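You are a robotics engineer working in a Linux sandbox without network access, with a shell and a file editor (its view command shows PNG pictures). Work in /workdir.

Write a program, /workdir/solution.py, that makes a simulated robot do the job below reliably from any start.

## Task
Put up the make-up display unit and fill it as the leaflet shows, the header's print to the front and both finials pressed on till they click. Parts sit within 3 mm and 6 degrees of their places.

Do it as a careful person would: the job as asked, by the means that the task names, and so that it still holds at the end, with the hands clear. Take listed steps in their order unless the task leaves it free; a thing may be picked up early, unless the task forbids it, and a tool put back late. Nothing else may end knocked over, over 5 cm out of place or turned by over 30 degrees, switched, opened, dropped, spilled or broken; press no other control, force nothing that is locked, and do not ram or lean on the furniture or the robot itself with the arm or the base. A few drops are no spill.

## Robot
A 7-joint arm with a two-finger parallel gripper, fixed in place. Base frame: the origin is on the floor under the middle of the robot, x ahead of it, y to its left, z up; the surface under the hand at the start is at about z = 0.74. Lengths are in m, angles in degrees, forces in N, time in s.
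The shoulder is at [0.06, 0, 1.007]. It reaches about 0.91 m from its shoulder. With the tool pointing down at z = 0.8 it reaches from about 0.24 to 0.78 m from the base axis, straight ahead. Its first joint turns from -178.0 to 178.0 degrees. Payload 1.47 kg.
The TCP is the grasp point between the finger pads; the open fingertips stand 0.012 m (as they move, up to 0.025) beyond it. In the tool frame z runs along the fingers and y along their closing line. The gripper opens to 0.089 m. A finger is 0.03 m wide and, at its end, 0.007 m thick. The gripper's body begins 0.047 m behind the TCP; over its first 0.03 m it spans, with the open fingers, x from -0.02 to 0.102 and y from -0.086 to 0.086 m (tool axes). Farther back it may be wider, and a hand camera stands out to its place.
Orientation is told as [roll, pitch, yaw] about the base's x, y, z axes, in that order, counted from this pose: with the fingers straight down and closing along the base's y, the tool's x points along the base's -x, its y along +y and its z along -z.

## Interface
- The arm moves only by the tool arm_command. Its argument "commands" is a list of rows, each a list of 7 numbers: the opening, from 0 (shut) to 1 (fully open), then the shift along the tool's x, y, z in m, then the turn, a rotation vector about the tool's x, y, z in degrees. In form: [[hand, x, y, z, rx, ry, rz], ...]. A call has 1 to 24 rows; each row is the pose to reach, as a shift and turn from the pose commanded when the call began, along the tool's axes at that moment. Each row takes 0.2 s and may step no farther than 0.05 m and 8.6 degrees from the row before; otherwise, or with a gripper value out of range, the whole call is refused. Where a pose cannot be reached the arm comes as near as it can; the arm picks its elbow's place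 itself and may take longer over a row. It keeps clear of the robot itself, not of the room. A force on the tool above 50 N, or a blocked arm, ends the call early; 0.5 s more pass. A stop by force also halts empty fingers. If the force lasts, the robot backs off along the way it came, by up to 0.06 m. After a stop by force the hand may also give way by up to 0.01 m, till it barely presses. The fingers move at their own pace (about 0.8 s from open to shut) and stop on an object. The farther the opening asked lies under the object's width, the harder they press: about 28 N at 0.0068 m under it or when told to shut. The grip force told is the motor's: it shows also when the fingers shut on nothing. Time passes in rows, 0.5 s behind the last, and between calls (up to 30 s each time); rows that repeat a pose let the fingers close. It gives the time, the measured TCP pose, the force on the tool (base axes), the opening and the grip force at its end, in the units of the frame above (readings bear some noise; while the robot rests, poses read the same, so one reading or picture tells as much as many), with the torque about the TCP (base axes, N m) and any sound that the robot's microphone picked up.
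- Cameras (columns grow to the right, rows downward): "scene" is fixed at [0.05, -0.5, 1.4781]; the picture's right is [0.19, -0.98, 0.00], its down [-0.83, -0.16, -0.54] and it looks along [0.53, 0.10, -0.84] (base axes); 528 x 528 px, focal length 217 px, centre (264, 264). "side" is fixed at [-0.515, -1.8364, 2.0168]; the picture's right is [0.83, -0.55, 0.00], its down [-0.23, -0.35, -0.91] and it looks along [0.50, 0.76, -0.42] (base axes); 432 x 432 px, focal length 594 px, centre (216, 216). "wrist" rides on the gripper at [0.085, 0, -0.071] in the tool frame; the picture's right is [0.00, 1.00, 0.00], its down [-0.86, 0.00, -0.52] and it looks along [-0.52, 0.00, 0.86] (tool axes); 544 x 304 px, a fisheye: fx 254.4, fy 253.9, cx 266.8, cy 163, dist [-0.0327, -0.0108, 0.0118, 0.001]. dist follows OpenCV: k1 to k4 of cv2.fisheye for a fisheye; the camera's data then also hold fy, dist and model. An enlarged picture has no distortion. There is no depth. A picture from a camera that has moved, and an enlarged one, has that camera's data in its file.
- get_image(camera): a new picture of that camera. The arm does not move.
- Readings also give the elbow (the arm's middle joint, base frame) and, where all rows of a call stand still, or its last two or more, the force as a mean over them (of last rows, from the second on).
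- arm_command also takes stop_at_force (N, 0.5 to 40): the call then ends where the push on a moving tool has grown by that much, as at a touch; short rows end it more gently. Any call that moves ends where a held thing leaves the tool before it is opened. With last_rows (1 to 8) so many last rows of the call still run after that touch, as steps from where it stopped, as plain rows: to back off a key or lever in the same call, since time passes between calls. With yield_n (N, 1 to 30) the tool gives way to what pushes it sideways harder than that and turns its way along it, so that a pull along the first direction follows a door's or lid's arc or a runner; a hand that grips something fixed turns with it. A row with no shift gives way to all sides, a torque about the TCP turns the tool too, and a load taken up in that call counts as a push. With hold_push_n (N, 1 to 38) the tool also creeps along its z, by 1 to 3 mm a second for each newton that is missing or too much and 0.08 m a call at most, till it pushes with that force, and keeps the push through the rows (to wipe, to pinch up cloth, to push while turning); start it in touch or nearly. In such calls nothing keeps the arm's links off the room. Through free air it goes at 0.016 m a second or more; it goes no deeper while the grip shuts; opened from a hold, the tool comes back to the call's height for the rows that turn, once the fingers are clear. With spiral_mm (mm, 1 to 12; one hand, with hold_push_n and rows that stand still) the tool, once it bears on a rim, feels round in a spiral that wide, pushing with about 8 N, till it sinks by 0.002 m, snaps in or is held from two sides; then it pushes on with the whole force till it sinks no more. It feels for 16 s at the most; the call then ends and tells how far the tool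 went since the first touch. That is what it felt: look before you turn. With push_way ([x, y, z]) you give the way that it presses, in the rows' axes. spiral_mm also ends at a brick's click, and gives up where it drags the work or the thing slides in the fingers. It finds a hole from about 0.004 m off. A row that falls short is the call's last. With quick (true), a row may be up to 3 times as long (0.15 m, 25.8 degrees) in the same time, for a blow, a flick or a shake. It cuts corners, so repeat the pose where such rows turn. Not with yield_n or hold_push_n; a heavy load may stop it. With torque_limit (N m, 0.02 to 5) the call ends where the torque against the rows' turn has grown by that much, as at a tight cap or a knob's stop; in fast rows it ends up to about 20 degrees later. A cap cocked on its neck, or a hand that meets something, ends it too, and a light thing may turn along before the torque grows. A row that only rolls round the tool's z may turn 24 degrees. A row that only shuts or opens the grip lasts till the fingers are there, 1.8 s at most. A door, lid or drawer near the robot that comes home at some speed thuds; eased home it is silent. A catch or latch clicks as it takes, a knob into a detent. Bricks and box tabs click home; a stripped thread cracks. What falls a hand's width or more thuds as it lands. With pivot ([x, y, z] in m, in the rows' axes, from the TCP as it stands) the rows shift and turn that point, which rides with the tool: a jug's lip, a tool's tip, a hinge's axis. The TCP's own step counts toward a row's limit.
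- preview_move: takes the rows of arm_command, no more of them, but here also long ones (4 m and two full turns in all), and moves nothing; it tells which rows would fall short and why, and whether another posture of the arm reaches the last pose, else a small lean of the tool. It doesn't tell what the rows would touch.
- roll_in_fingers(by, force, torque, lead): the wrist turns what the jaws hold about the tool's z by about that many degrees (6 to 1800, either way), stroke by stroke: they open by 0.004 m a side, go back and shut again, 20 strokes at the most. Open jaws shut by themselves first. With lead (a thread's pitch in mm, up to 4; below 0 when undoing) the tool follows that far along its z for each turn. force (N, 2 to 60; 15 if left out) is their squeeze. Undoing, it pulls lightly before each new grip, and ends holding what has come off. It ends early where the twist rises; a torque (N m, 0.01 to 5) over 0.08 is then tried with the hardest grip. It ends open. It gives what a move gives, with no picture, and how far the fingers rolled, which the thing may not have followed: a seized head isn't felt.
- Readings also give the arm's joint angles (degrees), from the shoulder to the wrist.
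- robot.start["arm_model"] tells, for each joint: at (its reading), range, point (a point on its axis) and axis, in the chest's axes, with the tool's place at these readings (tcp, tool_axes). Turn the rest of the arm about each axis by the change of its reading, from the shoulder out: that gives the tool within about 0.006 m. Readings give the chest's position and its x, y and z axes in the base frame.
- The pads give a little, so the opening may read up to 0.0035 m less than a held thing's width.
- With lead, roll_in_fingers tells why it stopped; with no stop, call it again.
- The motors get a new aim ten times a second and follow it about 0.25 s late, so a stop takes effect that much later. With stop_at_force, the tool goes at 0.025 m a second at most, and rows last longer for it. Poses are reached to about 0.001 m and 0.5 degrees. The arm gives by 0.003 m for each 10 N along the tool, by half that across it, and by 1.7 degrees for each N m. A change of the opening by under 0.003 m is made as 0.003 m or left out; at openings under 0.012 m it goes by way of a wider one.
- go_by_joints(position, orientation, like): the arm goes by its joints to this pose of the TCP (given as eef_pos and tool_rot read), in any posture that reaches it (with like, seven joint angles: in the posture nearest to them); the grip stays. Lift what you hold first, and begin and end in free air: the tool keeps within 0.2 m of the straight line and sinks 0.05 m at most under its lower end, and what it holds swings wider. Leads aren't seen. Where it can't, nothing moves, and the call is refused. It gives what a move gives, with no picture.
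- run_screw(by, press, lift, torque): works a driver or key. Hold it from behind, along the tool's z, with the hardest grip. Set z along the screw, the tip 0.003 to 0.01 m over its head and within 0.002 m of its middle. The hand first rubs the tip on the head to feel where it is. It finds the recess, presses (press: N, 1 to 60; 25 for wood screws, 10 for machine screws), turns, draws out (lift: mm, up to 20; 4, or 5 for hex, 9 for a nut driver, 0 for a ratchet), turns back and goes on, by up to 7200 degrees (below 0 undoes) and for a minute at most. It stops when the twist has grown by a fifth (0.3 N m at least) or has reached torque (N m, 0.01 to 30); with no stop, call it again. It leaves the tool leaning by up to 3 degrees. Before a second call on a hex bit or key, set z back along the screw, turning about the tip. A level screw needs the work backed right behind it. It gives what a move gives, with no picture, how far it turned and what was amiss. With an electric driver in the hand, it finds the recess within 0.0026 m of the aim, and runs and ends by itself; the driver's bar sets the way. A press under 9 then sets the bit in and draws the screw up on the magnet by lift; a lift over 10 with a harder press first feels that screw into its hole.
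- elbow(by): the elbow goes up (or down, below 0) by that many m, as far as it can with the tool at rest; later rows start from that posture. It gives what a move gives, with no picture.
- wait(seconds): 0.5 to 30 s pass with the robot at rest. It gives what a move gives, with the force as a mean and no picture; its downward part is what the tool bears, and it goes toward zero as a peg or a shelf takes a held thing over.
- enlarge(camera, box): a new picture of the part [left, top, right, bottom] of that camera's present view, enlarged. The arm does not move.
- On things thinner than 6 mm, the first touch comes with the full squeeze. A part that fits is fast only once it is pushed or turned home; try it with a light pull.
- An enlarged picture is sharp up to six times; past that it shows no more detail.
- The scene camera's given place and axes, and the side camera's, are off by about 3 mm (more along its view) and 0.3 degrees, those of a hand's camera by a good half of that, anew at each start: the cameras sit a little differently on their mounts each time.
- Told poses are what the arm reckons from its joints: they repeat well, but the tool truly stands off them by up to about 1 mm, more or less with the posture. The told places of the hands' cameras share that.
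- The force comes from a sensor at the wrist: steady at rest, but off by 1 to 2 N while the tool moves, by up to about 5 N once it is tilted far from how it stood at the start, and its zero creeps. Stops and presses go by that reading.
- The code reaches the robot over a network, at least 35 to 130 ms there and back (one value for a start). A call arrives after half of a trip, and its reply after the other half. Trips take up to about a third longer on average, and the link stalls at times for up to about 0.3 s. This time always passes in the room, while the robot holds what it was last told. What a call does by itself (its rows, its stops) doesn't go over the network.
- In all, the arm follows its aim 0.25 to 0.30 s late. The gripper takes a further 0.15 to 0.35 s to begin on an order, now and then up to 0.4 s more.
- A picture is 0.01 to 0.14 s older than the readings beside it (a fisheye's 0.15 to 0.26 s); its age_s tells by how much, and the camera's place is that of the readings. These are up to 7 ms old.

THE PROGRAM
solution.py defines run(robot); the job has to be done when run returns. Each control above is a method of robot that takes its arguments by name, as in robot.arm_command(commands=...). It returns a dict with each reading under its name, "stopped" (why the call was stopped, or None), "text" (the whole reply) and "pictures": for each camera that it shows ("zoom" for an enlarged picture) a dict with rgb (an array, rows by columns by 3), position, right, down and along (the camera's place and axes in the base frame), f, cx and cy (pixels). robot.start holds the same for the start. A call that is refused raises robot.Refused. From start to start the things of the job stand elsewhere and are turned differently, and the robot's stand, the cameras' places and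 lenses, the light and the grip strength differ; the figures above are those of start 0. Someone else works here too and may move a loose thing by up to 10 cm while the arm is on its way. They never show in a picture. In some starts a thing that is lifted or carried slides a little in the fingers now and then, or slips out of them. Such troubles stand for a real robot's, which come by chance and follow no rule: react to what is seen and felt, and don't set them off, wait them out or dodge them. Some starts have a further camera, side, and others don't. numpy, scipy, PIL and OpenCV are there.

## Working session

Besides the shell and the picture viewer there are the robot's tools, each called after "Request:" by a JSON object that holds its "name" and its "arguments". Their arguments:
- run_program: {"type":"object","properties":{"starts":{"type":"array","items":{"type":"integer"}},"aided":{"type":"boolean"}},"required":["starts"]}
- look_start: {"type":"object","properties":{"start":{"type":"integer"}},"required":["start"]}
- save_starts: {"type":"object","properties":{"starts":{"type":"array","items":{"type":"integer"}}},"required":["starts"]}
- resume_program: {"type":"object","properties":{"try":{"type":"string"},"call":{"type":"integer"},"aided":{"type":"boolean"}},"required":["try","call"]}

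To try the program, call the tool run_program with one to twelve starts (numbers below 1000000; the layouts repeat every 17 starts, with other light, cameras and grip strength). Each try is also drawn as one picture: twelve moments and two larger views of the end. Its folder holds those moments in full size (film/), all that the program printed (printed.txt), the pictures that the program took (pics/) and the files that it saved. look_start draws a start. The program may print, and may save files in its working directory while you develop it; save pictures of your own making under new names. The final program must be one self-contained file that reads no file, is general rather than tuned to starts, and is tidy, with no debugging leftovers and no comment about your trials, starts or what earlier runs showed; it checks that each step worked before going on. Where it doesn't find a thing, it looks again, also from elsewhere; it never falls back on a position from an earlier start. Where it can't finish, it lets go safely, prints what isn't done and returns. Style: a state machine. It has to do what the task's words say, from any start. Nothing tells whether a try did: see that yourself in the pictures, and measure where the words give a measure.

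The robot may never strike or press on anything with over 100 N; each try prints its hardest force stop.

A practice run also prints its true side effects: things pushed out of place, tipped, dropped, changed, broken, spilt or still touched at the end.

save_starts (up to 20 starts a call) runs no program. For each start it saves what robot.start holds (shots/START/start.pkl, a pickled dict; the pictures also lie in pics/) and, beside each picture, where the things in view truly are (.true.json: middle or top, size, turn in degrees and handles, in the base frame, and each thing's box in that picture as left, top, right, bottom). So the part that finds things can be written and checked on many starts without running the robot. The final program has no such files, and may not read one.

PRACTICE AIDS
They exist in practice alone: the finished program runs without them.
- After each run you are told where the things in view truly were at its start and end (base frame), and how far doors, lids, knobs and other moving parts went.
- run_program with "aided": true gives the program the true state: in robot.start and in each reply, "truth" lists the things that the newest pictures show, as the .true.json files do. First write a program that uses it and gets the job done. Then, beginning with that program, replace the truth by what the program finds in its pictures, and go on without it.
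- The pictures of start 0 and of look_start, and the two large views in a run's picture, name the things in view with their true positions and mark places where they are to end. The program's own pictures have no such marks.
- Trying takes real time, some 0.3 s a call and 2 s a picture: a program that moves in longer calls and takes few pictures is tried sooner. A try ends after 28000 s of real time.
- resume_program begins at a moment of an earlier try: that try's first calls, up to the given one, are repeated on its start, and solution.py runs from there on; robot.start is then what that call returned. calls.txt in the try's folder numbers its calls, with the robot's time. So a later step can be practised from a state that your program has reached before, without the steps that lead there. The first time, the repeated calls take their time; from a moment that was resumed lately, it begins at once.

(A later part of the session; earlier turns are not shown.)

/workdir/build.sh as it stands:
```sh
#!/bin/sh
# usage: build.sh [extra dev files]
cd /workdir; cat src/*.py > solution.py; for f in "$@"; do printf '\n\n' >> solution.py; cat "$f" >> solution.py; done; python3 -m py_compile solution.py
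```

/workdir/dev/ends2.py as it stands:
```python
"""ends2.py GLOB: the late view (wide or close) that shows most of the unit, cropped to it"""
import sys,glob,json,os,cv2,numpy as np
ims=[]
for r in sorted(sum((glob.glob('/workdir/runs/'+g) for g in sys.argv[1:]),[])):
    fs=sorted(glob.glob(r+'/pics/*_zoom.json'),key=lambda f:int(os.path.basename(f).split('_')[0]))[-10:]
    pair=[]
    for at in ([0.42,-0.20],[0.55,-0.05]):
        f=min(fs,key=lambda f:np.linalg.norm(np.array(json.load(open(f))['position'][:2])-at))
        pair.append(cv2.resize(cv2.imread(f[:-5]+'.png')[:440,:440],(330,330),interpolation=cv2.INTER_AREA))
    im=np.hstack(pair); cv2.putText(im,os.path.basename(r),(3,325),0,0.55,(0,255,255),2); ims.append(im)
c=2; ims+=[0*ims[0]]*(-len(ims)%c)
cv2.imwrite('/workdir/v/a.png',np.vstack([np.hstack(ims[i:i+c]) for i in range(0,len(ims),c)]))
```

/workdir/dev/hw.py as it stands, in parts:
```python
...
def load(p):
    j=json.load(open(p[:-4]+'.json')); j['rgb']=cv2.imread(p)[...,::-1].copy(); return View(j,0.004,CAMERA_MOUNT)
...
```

Request:
{"name": "run_program", "arguments": {"starts": [306,309,310,312,318]}}

```text
start 306: the program ran to its end; ended at 756 s after 531 calls; force stops 0; side effects: none; picture: runs/042_start306/film.png
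truly, at the start (base frame, m): tester unit base middle [0.548, -0.119, 0.763], turned -90.0 degrees; lipstick rail middle [0.617, 0.318, 0.764], turned 66.0 degrees; beige tester lipstick middle [0.444, 0.26, 0.785], turned 124.0 degrees; pink tester lipstick middle [0.585, 0.185, 0.785], turned 177.0 degrees; orange tester lipstick middle [0.518, 0.307, 0.785], turned -139.0 degrees; red tester lipstick middle [0.539, 0.21, 0.785], turned -128.0 degrees; purple tester lipstick middle [0.462, 0.144, 0.785], turned 50.0 degrees; brown tester lipstick middle [0.592, 0.112, 0.785], turned 152.0 degrees; pink shadow pot middle [0.425, -0.375, 0.757], turned 96.0 degrees; gold shadow pot middle [0.483, -0.292, 0.76], turned 172.0 degrees; teal shadow pot middle [0.396, -0.493, 0.752], turned -161.0 degrees; purple shadow pot middle [0.487, -0.38, 0.76], turned -89.0 degrees; light foundation bottle middle [0.613, -0.452, 0.792], turned 150.0 degrees; dark foundation bottle middle [0.54, -0.398, 0.792], turned 50.0 degrees; grooved post middle [0.576, -0.313, 0.818], turned -89.0 degrees; grooved post middle [0.578, -0.513, 0.818], turned -89.0 degrees
truly, at the end (base frame, m): tester unit base middle [0.548, -0.119, 0.763], turned -90.0 degrees; lipstick rail middle [0.544, -0.12, 0.769], turned -90.0 degrees; beige tester lipstick middle [0.545, -0.05, 0.798], turned 89.0 degrees; pink tester lipstick middle [0.545, -0.078, 0.798], turned 91.0 degrees; orange tester lipstick middle [0.545, -0.106, 0.798], turned 89.0 degrees; red tester lipstick middle [0.544, -0.134, 0.798], turned 89.0 degrees; purple tester lipstick middle [0.544, -0.162, 0.798], turned -91.0 degrees; brown tester lipstick middle [0.544, -0.19, 0.798], turned 90.0 degrees; pink shadow pot middle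 [0.484, -0.028, 0.766], turned 98.0 degrees; gold shadow pot middle [0.485, -0.089, 0.766], turned -134.0 degrees; teal shadow pot middle [0.484, -0.149, 0.766], turned 102.0 degrees; purple shadow pot middle [0.484, -0.209, 0.766], turned -50.0 degrees; light foundation bottle middle [0.545, -0.009, 0.797], turned 135.0 degrees; dark foundation bottle middle [0.544, -0.229, 0.797], turned 2.0 degrees; grooved post middle [0.617, -0.015, 0.823], turned -91.0 degrees; grooved post middle [0.615, -0.224, 0.823], turned -90.0 degrees
carry: the arm didn't get where it should (stopped in row 4: the held thing left the tool; the commanded pose is now the measured one)
The display unit is up and filled.

start 309: the program ran to its end; ended at 718 s after 511 calls; force stops 0; side effects: none; picture: runs/042_start309/film.png
truly, at the start (base frame, m): tester unit base middle [0.669, -0.029, 0.763], turned -90.0 degrees; lipstick rail middle [0.527, 0.272, 0.764], turned -145.0 degrees; beige tester lipstick middle [0.609, 0.402, 0.785], turned 71.0 degrees; pink tester lipstick middle [0.657, 0.328, 0.785], turned -141.0 degrees; orange tester lipstick middle [0.659, 0.17, 0.785], turned 6.0 degrees; red tester lipstick middle [0.458, 0.417, 0.749], turned -99.0 degrees; purple tester lipstick middle [0.686, 0.28, 0.785], turned 82.0 degrees; brown tester lipstick middle [0.696, 0.396, 0.785], turned 62.0 degrees; pink shadow pot middle [0.643, -0.295, 0.76], turned 9.0 degrees; gold shadow pot middle [0.519, -0.202, 0.76], turned 120.0 degrees; teal shadow pot middle [0.508, -0.392, 0.758], turned -90.0 degrees; purple shadow pot middle [0.567, -0.276, 0.76], turned -90.0 degrees; light foundation bottle middle [0.619, -0.353, 0.792], turned -35.0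 degrees; dark foundation bottle middle [0.589, -0.223, 0.792], turned 116.0 degrees; grooved post middle [0.657, -0.21, 0.818], turned -90.0 degrees; grooved post middle [0.657, -0.41, 0.818], turned -90.0 degrees
truly, at the end (base frame, m): tester unit base middle [0.669, -0.029, 0.763], turned -90.0 degrees; lipstick rail middle [0.666, -0.03, 0.769], turned 90.0 degrees; beige tester lipstick middle [0.666, 0.04, 0.798], turned 1.0 degrees; pink tester lipstick middle [0.666, 0.012, 0.798], turned -89.0 degrees; orange tester lipstick middle [0.666, -0.016, 0.798], turned -180.0 degrees; red tester lipstick middle [0.666, -0.044, 0.798], turned -90.0 degrees; purple tester lipstick middle [0.666, -0.072, 0.798], turned 90.0 degrees; brown tester lipstick middle [0.666, -0.1, 0.798], turned 90.0 degrees; pink shadow pot middle [0.605, 0.061, 0.766], turned 72.0 degrees; gold shadow pot middle [0.605, 0.0, 0.766], turned 148.0 degrees; teal shadow pot middle [0.605, -0.06, 0.766], turned 135.0 degrees; purple shadow pot middle [0.605, -0.12, 0.766], turned -65.0 degrees; light foundation bottle middle [0.665, 0.081, 0.797], turned 76.0 degrees; dark foundation bottle middle [0.666, -0.139, 0.797], turned 55.0 degrees; grooved post middle [0.737, 0.076, 0.823], turned -90.0 degrees; grooved post middle [0.738, -0.133, 0.823], turned -90.0 degrees
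The display unit is up and filled.

start 310: the program ran to its end; ended at 757 s after 537 calls; force stops 0; side effects: none; picture: runs/042_start310/film.png
truly, at the start (base frame, m): tester unit base middle [0.435, -0.079, 0.763], turned 5.0 degrees; lipstick rail middle [0.371, 0.23, 0.764], turned 135.0 degrees; beige tester lipstick middle [0.512, 0.258, 0.785], turned -129.0 degrees; pink tester lipstick middle [0.557, 0.101, 0.785], turned -33.0 degrees; orange tester lipstick middle [0.512, 0.213, 0.785], turned -37.0 degrees; red tester lipstick middle [0.507, 0.098, 0.785], turned 32.0 degrees; purple tester lipstick middle [0.633, 0.278, 0.751], turned -118.0 degrees; brown tester lipstick middle [0.566, 0.426, 0.749], turned -1.0 degrees; pink shadow pot middle [0.356, -0.435, 0.758], turned 124.0 degrees; gold shadow pot middle [0.432, -0.241, 0.76], turned -44.0 degrees; teal shadow pot middle [0.438, -0.466, 0.76], turned -177.0 degrees; purple shadow pot middle [0.368, -0.342, 0.76], turned 9.0 degrees; light foundation bottle middle [0.421, -0.348, 0.792], turned 91.0 degrees; dark foundation bottle middle [0.546, -0.272, 0.792], turned -3.0 degrees; grooved post middle [0.507, -0.26, 0.818], turned -90.0 degrees; grooved post middle [0.507, -0.46, 0.818], turned -90.0 degrees
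truly, at the end (base frame, m): tester unit base middle [0.435, -0.079, 0.763], turned 5.0 degrees; lipstick rail middle [0.436, -0.083, 0.769], turned -175.0 degrees; beige tester lipstick middle [0.366, -0.089, 0.798], turned -176.0 degrees; pink tester lipstick middle [0.395, -0.087, 0.798], turned 4.0 degrees; orange tester lipstick middle [0.422, -0.085, 0.798], turned -85.0 degrees; red tester lipstick middle [0.45, -0.082, 0.798], turned 5.0 degrees; purple tester lipstick middle [0.478, -0.08, 0.798], turned 95.0 degrees; brown tester lipstick middle [0.506, -0.078, 0.798], turned -175.0 degrees; pink shadow pot middle [0.351, -0.151, 0.766], turned 71.0 degrees; gold shadow pot middle [0.411, -0.146, 0.766], turned -48.0 degrees; teal shadow pot middle [0.471, -0.14, 0.766], turned 162.0 degrees; purple shadow pot middle [0.531, -0.135, 0.766], turned 6.0 degrees; light foundation bottle middle [0.325, -0.092, 0.797], turned 127.0 degrees; dark foundation bottle middle [0.544, -0.073, 0.797], turned -1.0 degrees; grooved post middle [0.325, -0.02, 0.823], turned 5.0 degrees; grooved post middle [0.534, -0.002, 0.823], turned 5.0 degrees
The display unit is up and filled.

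start 312: the program ran to its end; ended at 728 s after 544 calls; force stops 0; side effects: none; picture: runs/042_start312/film.png
truly, at the start (base frame, m): tester unit base middle [0.602, -0.102, 0.763], turned -2.0 degrees; lipstick rail middle [0.492, 0.154, 0.764], turned -8.0 degrees; beige tester lipstick middle [0.57, 0.313, 0.785], turned 162.0 degrees; pink tester lipstick middle [0.693, 0.13, 0.785], turned -121.0 degrees; orange tester lipstick middle [0.71, 0.248, 0.777], turned 149.0 degrees; red tester lipstick middle [0.61, 0.276, 0.785], turned 90.0 degrees; purple tester lipstick middle [0.705, 0.035, 0.749], turned 97.0 degrees; brown tester lipstick middle [0.562, 0.262, 0.785], turned 54.0 degrees; pink shadow pot middle [0.533, -0.457, 0.76], turned -84.0 degrees; gold shadow pot middle [0.5, -0.306, 0.76], turned 95.0 degrees; teal shadow pot middle [0.478, -0.503, 0.758], turned -176.0 degrees; purple shadow pot middle [0.47, -0.436, 0.758], turned 88.0 degrees; light foundation bottle middle [0.64, -0.377, 0.792], turned -117.0 degrees; dark foundation bottle middle [0.574, -0.515, 0.792], turned 77.0 degrees; grooved post middle [0.608, -0.314, 0.818], turned -84.0 degrees; grooved post middle [0.629, -0.513, 0.818], turned -84.0 degrees
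truly, at the end (base frame, m): tester unit base middle [0.602, -0.102, 0.763], turned -2.0 degrees; lipstick rail middle [0.602, -0.105, 0.769], turned -2.0 degrees; beige tester lipstick middle [0.532, -0.103, 0.798], turned 88.0 degrees; pink tester lipstick middle [0.56, -0.104, 0.798], turned -92.0 degrees; orange tester lipstick middle [0.588, -0.105, 0.798], turned -1.0 degrees; red tester lipstick middle [0.616, -0.106, 0.798], turned -2.0 degrees; purple tester lipstick middle [0.644, -0.106, 0.798], turned 88.0 degrees; brown tester lipstick middle [0.672, -0.108, 0.798], turned -1.0 degrees; pink shadow pot middle [0.509, -0.163, 0.766], turned -104.0 degrees; gold shadow pot middle [0.57, -0.165, 0.766], turned 70.0 degrees; teal shadow pot middle [0.63, -0.167, 0.766], turned 118.0 degrees; purple shadow pot middle [0.689, -0.169, 0.766], turned 20.0 degrees; light foundation bottle middle [0.491, -0.103, 0.797], turned -105.0 degrees; dark foundation bottle middle [0.711, -0.109, 0.797], turned 119.0 degrees; grooved post middle [0.499, -0.03, 0.823], turned -2.0 degrees; grooved post middle [0.709, -0.037, 0.823], turned 178.0 degrees
grasp: the fingers didn't close on the left finial
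The display unit is up and filled.

start 318: the program ran to its end; ended at 902 s after 670 calls; force stops 0; side effects: none; picture: runs/042_start318/film.png
truly, at the start (base frame, m): tester unit base middle [0.482, -0.12, 0.763], turned -90.0 degrees; lipstick rail middle [0.359, 0.286, 0.764], turned 125.0 degrees; beige tester lipstick middle [0.391, 0.125, 0.785], turned 139.0 degrees; pink tester lipstick middle [0.549, 0.201, 0.785], turned -117.0 degrees; orange tester lipstick middle [0.551, 0.158, 0.785], turned -82.0 degrees; red tester lipstick middle [0.45, 0.212, 0.785], turned 124.0 degrees; purple tester lipstick middle [0.566, 0.288, 0.785], turned 138.0 degrees; brown tester lipstick middle [0.413, 0.172, 0.785], turned -63.0 degrees; pink shadow pot middle [0.38, -0.432, 0.76], turned -25.0 degrees; gold shadow pot middle [0.425, -0.309, 0.76], turned -93.0 degrees; teal shadow pot middle [0.477, -0.448, 0.76], turned -153.0 degrees; purple shadow pot middle [0.44, -0.518, 0.76], turned -106.0 degrees; light foundation bottle middle [0.315, -0.325, 0.754], turned 87.0 degrees; dark foundation bottle middle [0.527, -0.393, 0.792], turned -33.0 degrees; grooved post middle [0.515, -0.315, 0.818], turned -93.0 degrees; grooved post middle [0.505, -0.515, 0.818], turned -93.0 degrees
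truly, at the end (base frame, m): tester unit base middle [0.482, -0.12, 0.763], turned -90.0 degrees; lipstick rail middle [0.478, -0.121, 0.769], turned -90.0 degrees; beige tester lipstick middle [0.478, -0.051, 0.798], turned 90.0 degrees; pink tester lipstick middle [0.478, -0.079, 0.798], turned 91.0 degrees; orange tester lipstick middle [0.478, -0.107, 0.798], turned -180.0 degrees; red tester lipstick middle [0.478, -0.135, 0.798], turned 90.0 degrees; purple tester lipstick middle [0.478, -0.163, 0.798], turned 90.0 degrees; brown tester lipstick middle [0.478, -0.191, 0.798], turned -180.0 degrees; pink shadow pot middle [0.417, -0.03, 0.766], turned 25.0 degrees; gold shadow pot middle [0.419, -0.091, 0.766], turned -52.0 degrees; teal shadow pot middle [0.418, -0.151, 0.766], turned 152.0 degrees; purple shadow pot middle [0.419, -0.21, 0.766], turned -83.0 degrees; light foundation bottle middle [0.477, -0.01, 0.797], turned 1.0 degrees; dark foundation bottle middle [0.478, -0.229, 0.797], turned -68.0 degrees; grooved post middle [0.55, -0.015, 0.823], turned -90.0 degrees; grooved post middle [0.55, -0.225, 0.823], turned -90.0 degrees
carry: the arm didn't get where it should (stopped in row 4: the held thing left the tool; the commanded pose is now the measured one)
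carry: the arm didn't get where it should (stopped in row 5: the held thing left the tool; the commanded pose is now the measured one)
carry: the arm didn't get where it should (stopped in row 5: the held thing left the tool; the commanded pose is now the measured one)
carry: the arm didn't get where it should (stopped in row 4: the held thing left the tool; the commanded pose is now the measured one)
The display unit is up and filled.
```

```bash
cd /workdir && cp dev/final_a.py solution.py && python3 - <<'EOF'
import glob,pickle,re,numpy as np
for r in sorted(glob.glob('runs/042_*')):
    log=open(r+'/log.txt').read(); out=[]
    for st,n in re.findall(r'== (gauge|align|thread|insert|release) after #(\d+) header',log):
        S=pickle.load(open(f'{r}/dbg/{int(n):04d}_{st}.pkl','rb')); out.append(f"{st}#{n} g{S['grip'][2,3]*1000:.1f} z{S['tool'][2,3]*1000:.1f}")
    print(r[5:],*out,sep=' | '); print('    ',re.findall(r'locate header.*',log)[-1])
EOF
```

```text
042_start306 | gauge#410 g85.2 z1015.4 | align#415 g84.6 z982.8 | thread#419 g83.8 z976.7 | insert#423 g83.8 z963.2 | release#426 g83.8 z871.5
     locate header [ 617.3 -119.8  786.1] tilt 0.0 yaw -90.4 moved [-0.1 -0.2 -1.6] share 0.87/0.87/92
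042_start309 | gauge#381 g88.5 z1020.6 | align#386 g88.0 z985.9 | thread#390 g87.2 z980.0 | insert#400 g87.2 z966.2 | release#403 g87.2 z874.4
     locate header [738.7 -29.4 786. ] tilt 0.0 yaw -89.7 moved [ 0.8 -0.1 -1.2] share 0.92/0.92/50
042_start310 | gauge#417 g85.7 z1016.5 | align#422 g92.2 z990.2 | thread#426 g91.6 z984.9 | insert#430 g91.6 z971.2 | release#433 g91.6 z878.2
     locate header [430.2 -10.6 786.1] tilt 0.0 yaw 5.0 moved [-0.2 -0.1 -0.5] share 0.80/0.79/99
042_start312 | gauge#379 g88.6 z1020.7 | align#384 g88.4 z986.0 | thread#388 g88.0 z980.3 | insert#395 g88.0 z967.3 | release#398 g88.0 z874.3
     locate header [603.7 -33.8 786. ] tilt 0.0 yaw -2.3 moved [-0.6  1.  -0.3] share 0.90/0.90/49
042_start318 | gauge#552 g85.9 z1017.7 | align#557 g85.6 z983.9 | thread#561 g85.3 z978.2 | insert#565 g85.3 z965.3 | release#568 g85.3 z872.2
     locate header [ 550.2 -119.2  786.1] tilt 0.0 yaw -89.7 moved [-0.4  0.4 -0.7] share 0.94/0.90/97
```

```bash
cd /workdir && ./build.sh && cp solution.py dev/final_b.py && diff dev/final_a.py solution.py; awk 'length>120' solution.py | wc -l; grep -n -E "open\(|pickle|imwrite|truth|note\(|_Rec" solution.py; ls -t runs | head -3
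```

```text
1597c1597
<     "header": [Purchase(b, 4, (0, 99), (22, 32), (0, -20, 20, -40, 40), (15.5,), 30) for b in (90, 270)],
---
>     "header": [Purchase(b, 4, (0, 99), (39,), (0, -20, 20, -40, 40), (15.5,), 30) for b in (90, 270)],
1637c1637
<         needed = np.where(hand[:, 2] < tip - PAD_LENGTH - 5 * MM, 5 * MM, -MM)
---
>         needed = np.where(hand[:, 2] < tip - PAD_LENGTH - 5 * MM, min(5, way.width / 3) * MM, -MM)
2015a2016
> BESIDE_GROOVE = 5.8 * MM  # from the middle of a post's groove to the middle of its wall
2026a2028
>     GAUGE = auto()
2163c2165,2180
<         return State.ALIGN if seat else State.SET_DOWN
---
>         if not seat:
>             return State.SET_DOWN
>         return State.GAUGE if seat.kind == "header" else State.ALIGN
> 
>     def gauge(self):
>         """Rests the header on the posts to feel how far it has slid in the fingers: the camera sees it edge on."""
>         arm, across = self.arm, self.seat_pose()[:3, 1]
>         self.look_at_seat()
>         aside = np.copysign(BESIDE_GROOVE, across @ (SHOULDER - place_of(arm.tool))) * across
>         resting = shifted(self.goal(), self.move.seat.depth * Z + aside)
>         arm.go(shifted(resting, (arm.tool[2, 3] - resting[2, 3]) * Z), step=0.012)
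>         if not arm.feel([shifted(resting, -2 * HOME * Z)], LIGHT_TOUCH, 0.0015):
>             raise Trouble("the header didn't meet the posts")
>         self.note_slide(resting)
>         arm.go(shifted(arm.tool, 2 * HOVER * Z), step=0.004, rest=2)
>         return State.ALIGN
2222a2240,2242
>         if seat.kind == "header" and arm.tool[2, 3] - goal[2, 3] < seat.depth / 3:  # only its floor stops it so deep
>             self.note_slide(goal)
>             return State.RELEASE
2386a2407,2413
> 
>     def note_slide(self, tool):
>         """The upright thing in the fingers bears where it should with the tool at that pose."""
>         self.check_hold()
>         slid = self.arm.tool[2, 3] - tool[2, 3]
>         if abs(slid) > 2 * MM:
>             self.arm.grip = shifted(self.arm.grip, slid * Z)
0
042_start318
042_start310
042_start306
```

Request:
{"name": "run_program", "arguments": {"starts": [1020,1021,1022,1023,1024,1025]}}

```text
start 1020: the program ran to its end; ended at 660 s after 469 calls; force stops 0; side effects: none; picture: runs/043_start1020/film.png
truly, at the start (base frame, m): tester unit base middle [0.548, -0.119, 0.763], turned -90.0 degrees; lipstick rail middle [0.617, 0.318, 0.764], turned 66.0 degrees; beige tester lipstick middle [0.444, 0.26, 0.785], turned 124.0 degrees; pink tester lipstick middle [0.585, 0.185, 0.785], turned 177.0 degrees; orange tester lipstick middle [0.518, 0.307, 0.785], turned -139.0 degrees; red tester lipstick middle [0.539, 0.21, 0.785], turned -128.0 degrees; purple tester lipstick middle [0.462, 0.144, 0.785], turned 50.0 degrees; brown tester lipstick middle [0.592, 0.112, 0.785], turned 152.0 degrees; pink shadow pot middle [0.425, -0.375, 0.757], turned 96.0 degrees; gold shadow pot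 middle [0.483, -0.292, 0.76], turned 172.0 degrees; teal shadow pot middle [0.396, -0.493, 0.752], turned -161.0 degrees; purple shadow pot middle [0.487, -0.38, 0.76], turned -89.0 degrees; light foundation bottle middle [0.613, -0.452, 0.792], turned 150.0 degrees; dark foundation bottle middle [0.54, -0.398, 0.792], turned 50.0 degrees; grooved post middle [0.576, -0.313, 0.818], turned -89.0 degrees; grooved post middle [0.578, -0.513, 0.818], turned -89.0 degrees
truly, at the end (base frame, m): tester unit base middle [0.548, -0.119, 0.763], turned -90.0 degrees; lipstick rail middle [0.544, -0.12, 0.769], turned -90.0 degrees; beige tester lipstick middle [0.545, -0.049, 0.798], turned 89.0 degrees; pink tester lipstick middle [0.545, -0.077, 0.798], turned 90.0 degrees; orange tester lipstick middle [0.545, -0.106, 0.798], turned 90.0 degrees; red tester lipstick middle [0.544, -0.134, 0.798], turned 90.0 degrees; purple tester lipstick middle [0.544, -0.162, 0.798], turned -91.0 degrees; brown tester lipstick middle [0.544, -0.19, 0.798], turned 89.0 degrees; pink shadow pot middle [0.485, -0.029, 0.766], turned 98.0 degrees; gold shadow pot middle [0.484, -0.088, 0.766], turned -130.0 degrees; teal shadow pot middle [0.484, -0.148, 0.766], turned 110.0 degrees; purple shadow pot middle [0.484, -0.208, 0.766], turned -50.0 degrees; light foundation bottle middle [0.545, -0.01, 0.797], turned 136.0 degrees; dark foundation bottle middle [0.542, -0.229, 0.797], turned -8.0 degrees; grooved post middle [0.616, -0.015, 0.823], turned -91.0 degrees; grooved post middle [0.615, -0.225, 0.823], turned -90.0 degrees
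The display unit is up and filled.

start 1021: the program ran to its end; ended at 768 s after 550 calls; force stops 0; side effects: none; picture: runs/043_start1021/film.png
truly, at the start (base frame, m): tester unit base middle [0.582, -0.07, 0.763], turned -90.0 degrees; lipstick rail middle [0.484, 0.293, 0.764], turned -15.0 degrees; beige tester lipstick middle [0.646, 0.115, 0.785], turned 52.0 degrees; pink tester lipstick middle [0.705, 0.271, 0.785], turned 42.0 degrees; orange tester lipstick middle [0.655, 0.163, 0.785], turned -27.0 degrees; red tester lipstick middle [0.692, 0.221, 0.785], turned 93.0 degrees; purple tester lipstick middle [0.662, 0.351, 0.785], turned 13.0 degrees; brown tester lipstick middle [0.493, 0.183, 0.785], turned -49.0 degrees; pink shadow pot middle [0.523, -0.355, 0.76], turned -166.0 degrees; gold shadow pot middle [0.552, -0.26, 0.76], turned 36.0 degrees; teal shadow pot middle [0.458, -0.468, 0.758], turned 176.0 degrees; purple shadow pot middle [0.64, -0.321, 0.76], turned -88.0 degrees; light foundation bottle middle [0.419, -0.272, 0.754], turned -90.0 degrees; dark foundation bottle middle [0.438, -0.377, 0.784], turned 92.0 degrees; grooved post middle [0.607, -0.26, 0.818], turned -90.0 degrees; grooved post middle [0.607, -0.46, 0.818], turned -90.0 degrees
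truly, at the end (base frame, m): tester unit base middle [0.582, -0.07, 0.763], turned -90.0 degrees; lipstick rail middle [0.579, -0.071, 0.769], turned -90.0 degrees; beige tester lipstick middle [0.579, -0.001, 0.798], turned 0.0 degrees; pink tester lipstick middle [0.579, -0.029, 0.798], turned -180.0 degrees; orange tester lipstick middle [0.578, -0.057, 0.798], turned -180.0 degrees; red tester lipstick middle [0.578, -0.085, 0.798], turned 90.0 degrees; purple tester lipstick middle [0.579, -0.113, 0.798], turned -90.0 degrees; brown tester lipstick middle [0.579, -0.141, 0.798], turned -180.0 degrees; pink shadow pot middle [0.518, 0.02, 0.766], turned -128.0 degrees; gold shadow pot middle [0.518, -0.04, 0.766], turned 41.0 degrees; teal shadow pot middle [0.518, -0.1, 0.766], turned 176.0 degrees; purple shadow pot middle [0.518, -0.159, 0.766], turned 67.0 degrees; light foundation bottle middle [0.578, 0.04, 0.797], turned 10.0 degrees; dark foundation bottle middle [0.578, -0.18, 0.797], turned 45.0 degrees; grooved post middle [0.65, 0.035, 0.823], turned -90.0 degrees; grooved post middle [0.65, -0.175, 0.823], turned -90.0 degrees
set_down: the purple pot didn't meet the ground where it should
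The display unit is up and filled.

start 1022: the program ran to its end; ended at 730 s after 497 calls; force stops 0; side effects: none; picture: runs/043_start1022/film.png
truly, at the start (base frame, m): tester unit base middle [0.532, -0.12, 0.763], turned -90.0 degrees; lipstick rail middle [0.407, 0.247, 0.763], turned -127.0 degrees; beige tester lipstick middle [0.695, 0.143, 0.749], turned -66.0 degrees; pink tester lipstick middle [0.532, 0.221, 0.785], turned -18.0 degrees; orange tester lipstick middle [0.649, 0.319, 0.785], turned -164.0 degrees; red tester lipstick middle [0.52, 0.303, 0.785], turned -177.0 degrees; purple tester lipstick middle [0.574, 0.287, 0.785], turned 45.0 degrees; brown tester lipstick middle [0.503, 0.269, 0.785], turned -25.0 degrees; pink shadow pot middle [0.387, -0.333, 0.752], turned -24.0 degrees; gold shadow pot middle [0.456, -0.309, 0.76], turned 111.0 degrees; teal shadow pot middle [0.49, -0.52, 0.76], turned -87.0 degrees; purple shadow pot middle [0.483, -0.385, 0.76], turned -87.0 degrees; light foundation bottle middle [0.58, -0.391, 0.792], turned 77.0 degrees; dark foundation bottle middle [0.473, -0.445, 0.792], turned -59.0 degrees; grooved post middle [0.569, -0.314, 0.818], turned -87.0 degrees; grooved post middle [0.579, -0.514, 0.818], turned -87.0 degrees
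truly, at the end (base frame, m): tester unit base middle [0.532, -0.12, 0.763], turned -90.0 degrees; lipstick rail middle [0.528, -0.121, 0.769], turned 90.0 degrees; beige tester lipstick middle [0.528, -0.051, 0.798], turned -89.0 degrees; pink tester lipstick middle [0.528, -0.079, 0.798], turned 0.0 degrees; orange tester lipstick middle [0.528, -0.107, 0.798], turned 180.0 degrees; red tester lipstick middle [0.527, -0.135, 0.798], turned 0.0 degrees; purple tester lipstick middle [0.528, -0.163, 0.798], turned -90.0 degrees; brown tester lipstick middle [0.528, -0.191, 0.798], turned 180.0 degrees; pink shadow pot middle [0.468, -0.03, 0.766], turned 14.0 degrees; gold shadow pot middle [0.469, -0.09, 0.766], turned 136.0 degrees; teal shadow pot middle [0.469, -0.151, 0.766], turned 172.0 degrees; purple shadow pot middle [0.469, -0.21, 0.766], turned 164.0 degrees; light foundation bottle middle [0.528, -0.01, 0.797], turned 42.0 degrees; dark foundation bottle middle [0.528, -0.231, 0.797], turned -85.0 degrees; grooved post middle [0.6, -0.015, 0.823], turned -90.0 degrees; grooved post middle [0.6, -0.225, 0.823], turned -90.0 degrees
The display unit is up and filled.

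start 1023: the program ran to its end; ended at 766 s after 551 calls; force stops 0; side effects: none; picture: runs/043_start1023/film.png
truly, at the start (base frame, m): tester unit base middle [0.669, -0.029, 0.763], turned -90.0 degrees; lipstick rail middle [0.527, 0.272, 0.764], turned -145.0 degrees; beige tester lipstick middle [0.609, 0.402, 0.785], turned 71.0 degrees; pink tester lipstick middle [0.657, 0.328, 0.785], turned -141.0 degrees; orange tester lipstick middle [0.659, 0.171, 0.785], turned 6.0 degrees; red tester lipstick middle [0.458, 0.417, 0.749], turned -99.0 degrees; purple tester lipstick middle [0.686, 0.28, 0.785], turned 82.0 degrees; brown tester lipstick middle [0.696, 0.396, 0.785], turned 62.0 degrees; pink shadow pot middle [0.643, -0.295, 0.76], turned 9.0 degrees; gold shadow pot middle [0.519, -0.202, 0.76], turned 120.0 degrees; teal shadow pot middle [0.508, -0.392, 0.758], turned -90.0 degrees; purple shadow pot middle [0.567, -0.276, 0.76], turned -90.0 degrees; light foundation bottle middle [0.619, -0.353, 0.792], turned -35.0 degrees; dark foundation bottle middle [0.589, -0.223, 0.792], turned 116.0 degrees; grooved post middle [0.657, -0.21, 0.818], turned -90.0 degrees; grooved post middle [0.657, -0.41, 0.818], turned -90.0 degrees
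truly, at the end (base frame, m): tester unit base middle [0.669, -0.029, 0.763], turned -90.0 degrees; lipstick rail middle [0.665, -0.029, 0.769], turned 90.0 degrees; beige tester lipstick middle [0.665, 0.04, 0.798], turned 0.0 degrees; pink tester lipstick middle [0.665, 0.012, 0.798], turned -90.0 degrees; orange tester lipstick middle [0.665, -0.016, 0.798], turned -180.0 degrees; red tester lipstick middle [0.666, -0.043, 0.798], turned -90.0 degrees; purple tester lipstick middle [0.666, -0.071, 0.798], turned 90.0 degrees; brown tester lipstick middle [0.665, -0.099, 0.798], turned 90.0 degrees; pink shadow pot middle [0.605, 0.061, 0.766], turned 77.0 degrees; gold shadow pot middle [0.606, 0.0, 0.766], turned 146.0 degrees; teal shadow pot middle [0.605, -0.06, 0.766], turned 135.0 degrees; purple shadow pot middle [0.606, -0.119, 0.766], turned -61.0 degrees; light foundation bottle middle [0.665, 0.081, 0.797], turned 74.0 degrees; dark foundation bottle middle [0.666, -0.14, 0.797], turned 60.0 degrees; grooved post middle [0.737, 0.077, 0.823], turned -89.0 degrees; grooved post middle [0.738, -0.133, 0.823], turned -90.0 degrees
carry: the arm didn't get where it should (stopped in row 6: the held thing left the tool; the commanded pose is now the measured one)
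The display unit is up and filled.

start 1024: the program ran to its end; ended at 721 s after 520 calls; force stops 0; side effects: none; picture: runs/043_start1024/film.png
truly, at the start (base frame, m): tester unit base middle [0.435, -0.079, 0.763], turned 5.0 degrees; lipstick rail middle [0.371, 0.23, 0.764], turned 135.0 degrees; beige tester lipstick middle [0.512, 0.258, 0.785], turned -129.0 degrees; pink tester lipstick middle [0.557, 0.101, 0.785], turned -33.0 degrees; orange tester lipstick middle [0.512, 0.213, 0.785], turned -37.0 degrees; red tester lipstick middle [0.507, 0.098, 0.785], turned 32.0 degrees; purple tester lipstick middle [0.633, 0.278, 0.751], turned -118.0 degrees; brown tester lipstick middle [0.566, 0.426, 0.749], turned -1.0 degrees; pink shadow pot middle [0.356, -0.435, 0.758], turned 124.0 degrees; gold shadow pot middle [0.432, -0.241, 0.76], turned -44.0 degrees; teal shadow pot middle [0.438, -0.466, 0.76], turned -177.0 degrees; purple shadow pot middle [0.368, -0.342, 0.76], turned 9.0 degrees; light foundation bottle middle [0.421, -0.348, 0.792], turned 91.0 degrees; dark foundation bottle middle [0.546, -0.272, 0.792], turned -3.0 degrees; grooved post middle [0.507, -0.26, 0.818], turned -90.0 degrees; grooved post middle [0.507, -0.46, 0.818], turned -90.0 degrees
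truly, at the end (base frame, m): tester unit base middle [0.435, -0.079, 0.763], turned 5.0 degrees; lipstick rail middle [0.436, -0.083, 0.769], turned -175.0 degrees; beige tester lipstick middle [0.366, -0.09, 0.798], turned -176.0 degrees; pink tester lipstick middle [0.394, -0.087, 0.798], turned 5.0 degrees; orange tester lipstick middle [0.422, -0.084, 0.798], turned -86.0 degrees; red tester lipstick middle [0.45, -0.081, 0.798], turned 4.0 degrees; purple tester lipstick middle [0.478, -0.08, 0.798], turned 5.0 degrees; brown tester lipstick middle [0.506, -0.077, 0.798], turned -175.0 degrees; pink shadow pot middle [0.351, -0.151, 0.766], turned 70.0 degrees; gold shadow pot middle [0.411, -0.145, 0.766], turned -16.0 degrees; teal shadow pot middle [0.471, -0.14, 0.766], turned 52.0 degrees; purple shadow pot middle [0.53, -0.134, 0.766], turned 5.0 degrees; light foundation bottle middle [0.326, -0.092, 0.797], turned 123.0 degrees; dark foundation bottle middle [0.545, -0.074, 0.797], turned -3.0 degrees; grooved post middle [0.325, -0.02, 0.823], turned 5.0 degrees; grooved post middle [0.534, -0.002, 0.823], turned 5.0 degrees
The display unit is up and filled.

start 1025: the program ran to its end; ended at 798 s after 559 calls; force stops 0; side effects: none; picture: runs/043_start1025/film.png
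truly, at the start (base frame, m): tester unit base middle [0.54, -0.069, 0.763], turned -93.0 degrees; lipstick rail middle [0.468, 0.338, 0.764], turned 95.0 degrees; beige tester lipstick middle [0.607, 0.099, 0.785], turned -11.0 degrees; pink tester lipstick middle [0.532, 0.103, 0.785], turned -175.0 degrees; orange tester lipstick middle [0.348, 0.173, 0.749], turned 9.0 degrees; red tester lipstick middle [0.672, 0.347, 0.768], turned -81.0 degrees; purple tester lipstick middle [0.663, 0.257, 0.777], turned 128.0 degrees; brown tester lipstick middle [0.577, 0.134, 0.785], turned -2.0 degrees; pink shadow pot middle [0.39, -0.345, 0.752], turned -155.0 degrees; gold shadow pot middle [0.512, -0.256, 0.76], turned 162.0 degrees; teal shadow pot middle [0.525, -0.394, 0.76], turned 176.0 degrees; purple shadow pot middle [0.509, -0.321, 0.76], turned 180.0 degrees; light foundation bottle middle [0.453, -0.316, 0.792], turned 149.0 degrees; dark foundation bottle middle [0.59, -0.334, 0.792], turned -11.0 degrees; grooved post middle [0.557, -0.26, 0.818], turned -90.0 degrees; grooved post middle [0.557, -0.46, 0.818], turned -90.0 degrees
truly, at the end (base frame, m): tester unit base middle [0.54, -0.069, 0.763], turned -93.0 degrees; lipstick rail middle [0.536, -0.069, 0.769], turned -93.0 degrees; beige tester lipstick middle [0.54, 0.001, 0.798], turned -3.0 degrees; pink tester lipstick middle [0.539, -0.028, 0.798], turned 87.0 degrees; orange tester lipstick middle [0.537, -0.056, 0.798], turned -3.0 degrees; red tester lipstick middle [0.536, -0.084, 0.798], turned -93.0 degrees; purple tester lipstick middle [0.534, -0.112, 0.798], turned 87.0 degrees; brown tester lipstick middle [0.533, -0.14, 0.798], turned -92.0 degrees; pink shadow pot middle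 [0.48, 0.025, 0.766], turned -106.0 degrees; gold shadow pot middle [0.477, -0.036, 0.766], turned -55.0 degrees; teal shadow pot middle [0.475, -0.096, 0.766], turned -98.0 degrees; purple shadow pot middle [0.472, -0.155, 0.766], turned -86.0 degrees; light foundation bottle middle [0.541, 0.041, 0.797], turned -95.0 degrees; dark foundation bottle middle [0.531, -0.179, 0.797], turned -56.0 degrees; grooved post middle [0.613, 0.032, 0.823], turned -93.0 degrees; grooved post middle [0.603, -0.178, 0.823], turned -93.0 degrees
The display unit is up and filled.
```

```bash
cd /workdir && python3 dev/ends2.py '043_*'
```

```text
(no output)
```

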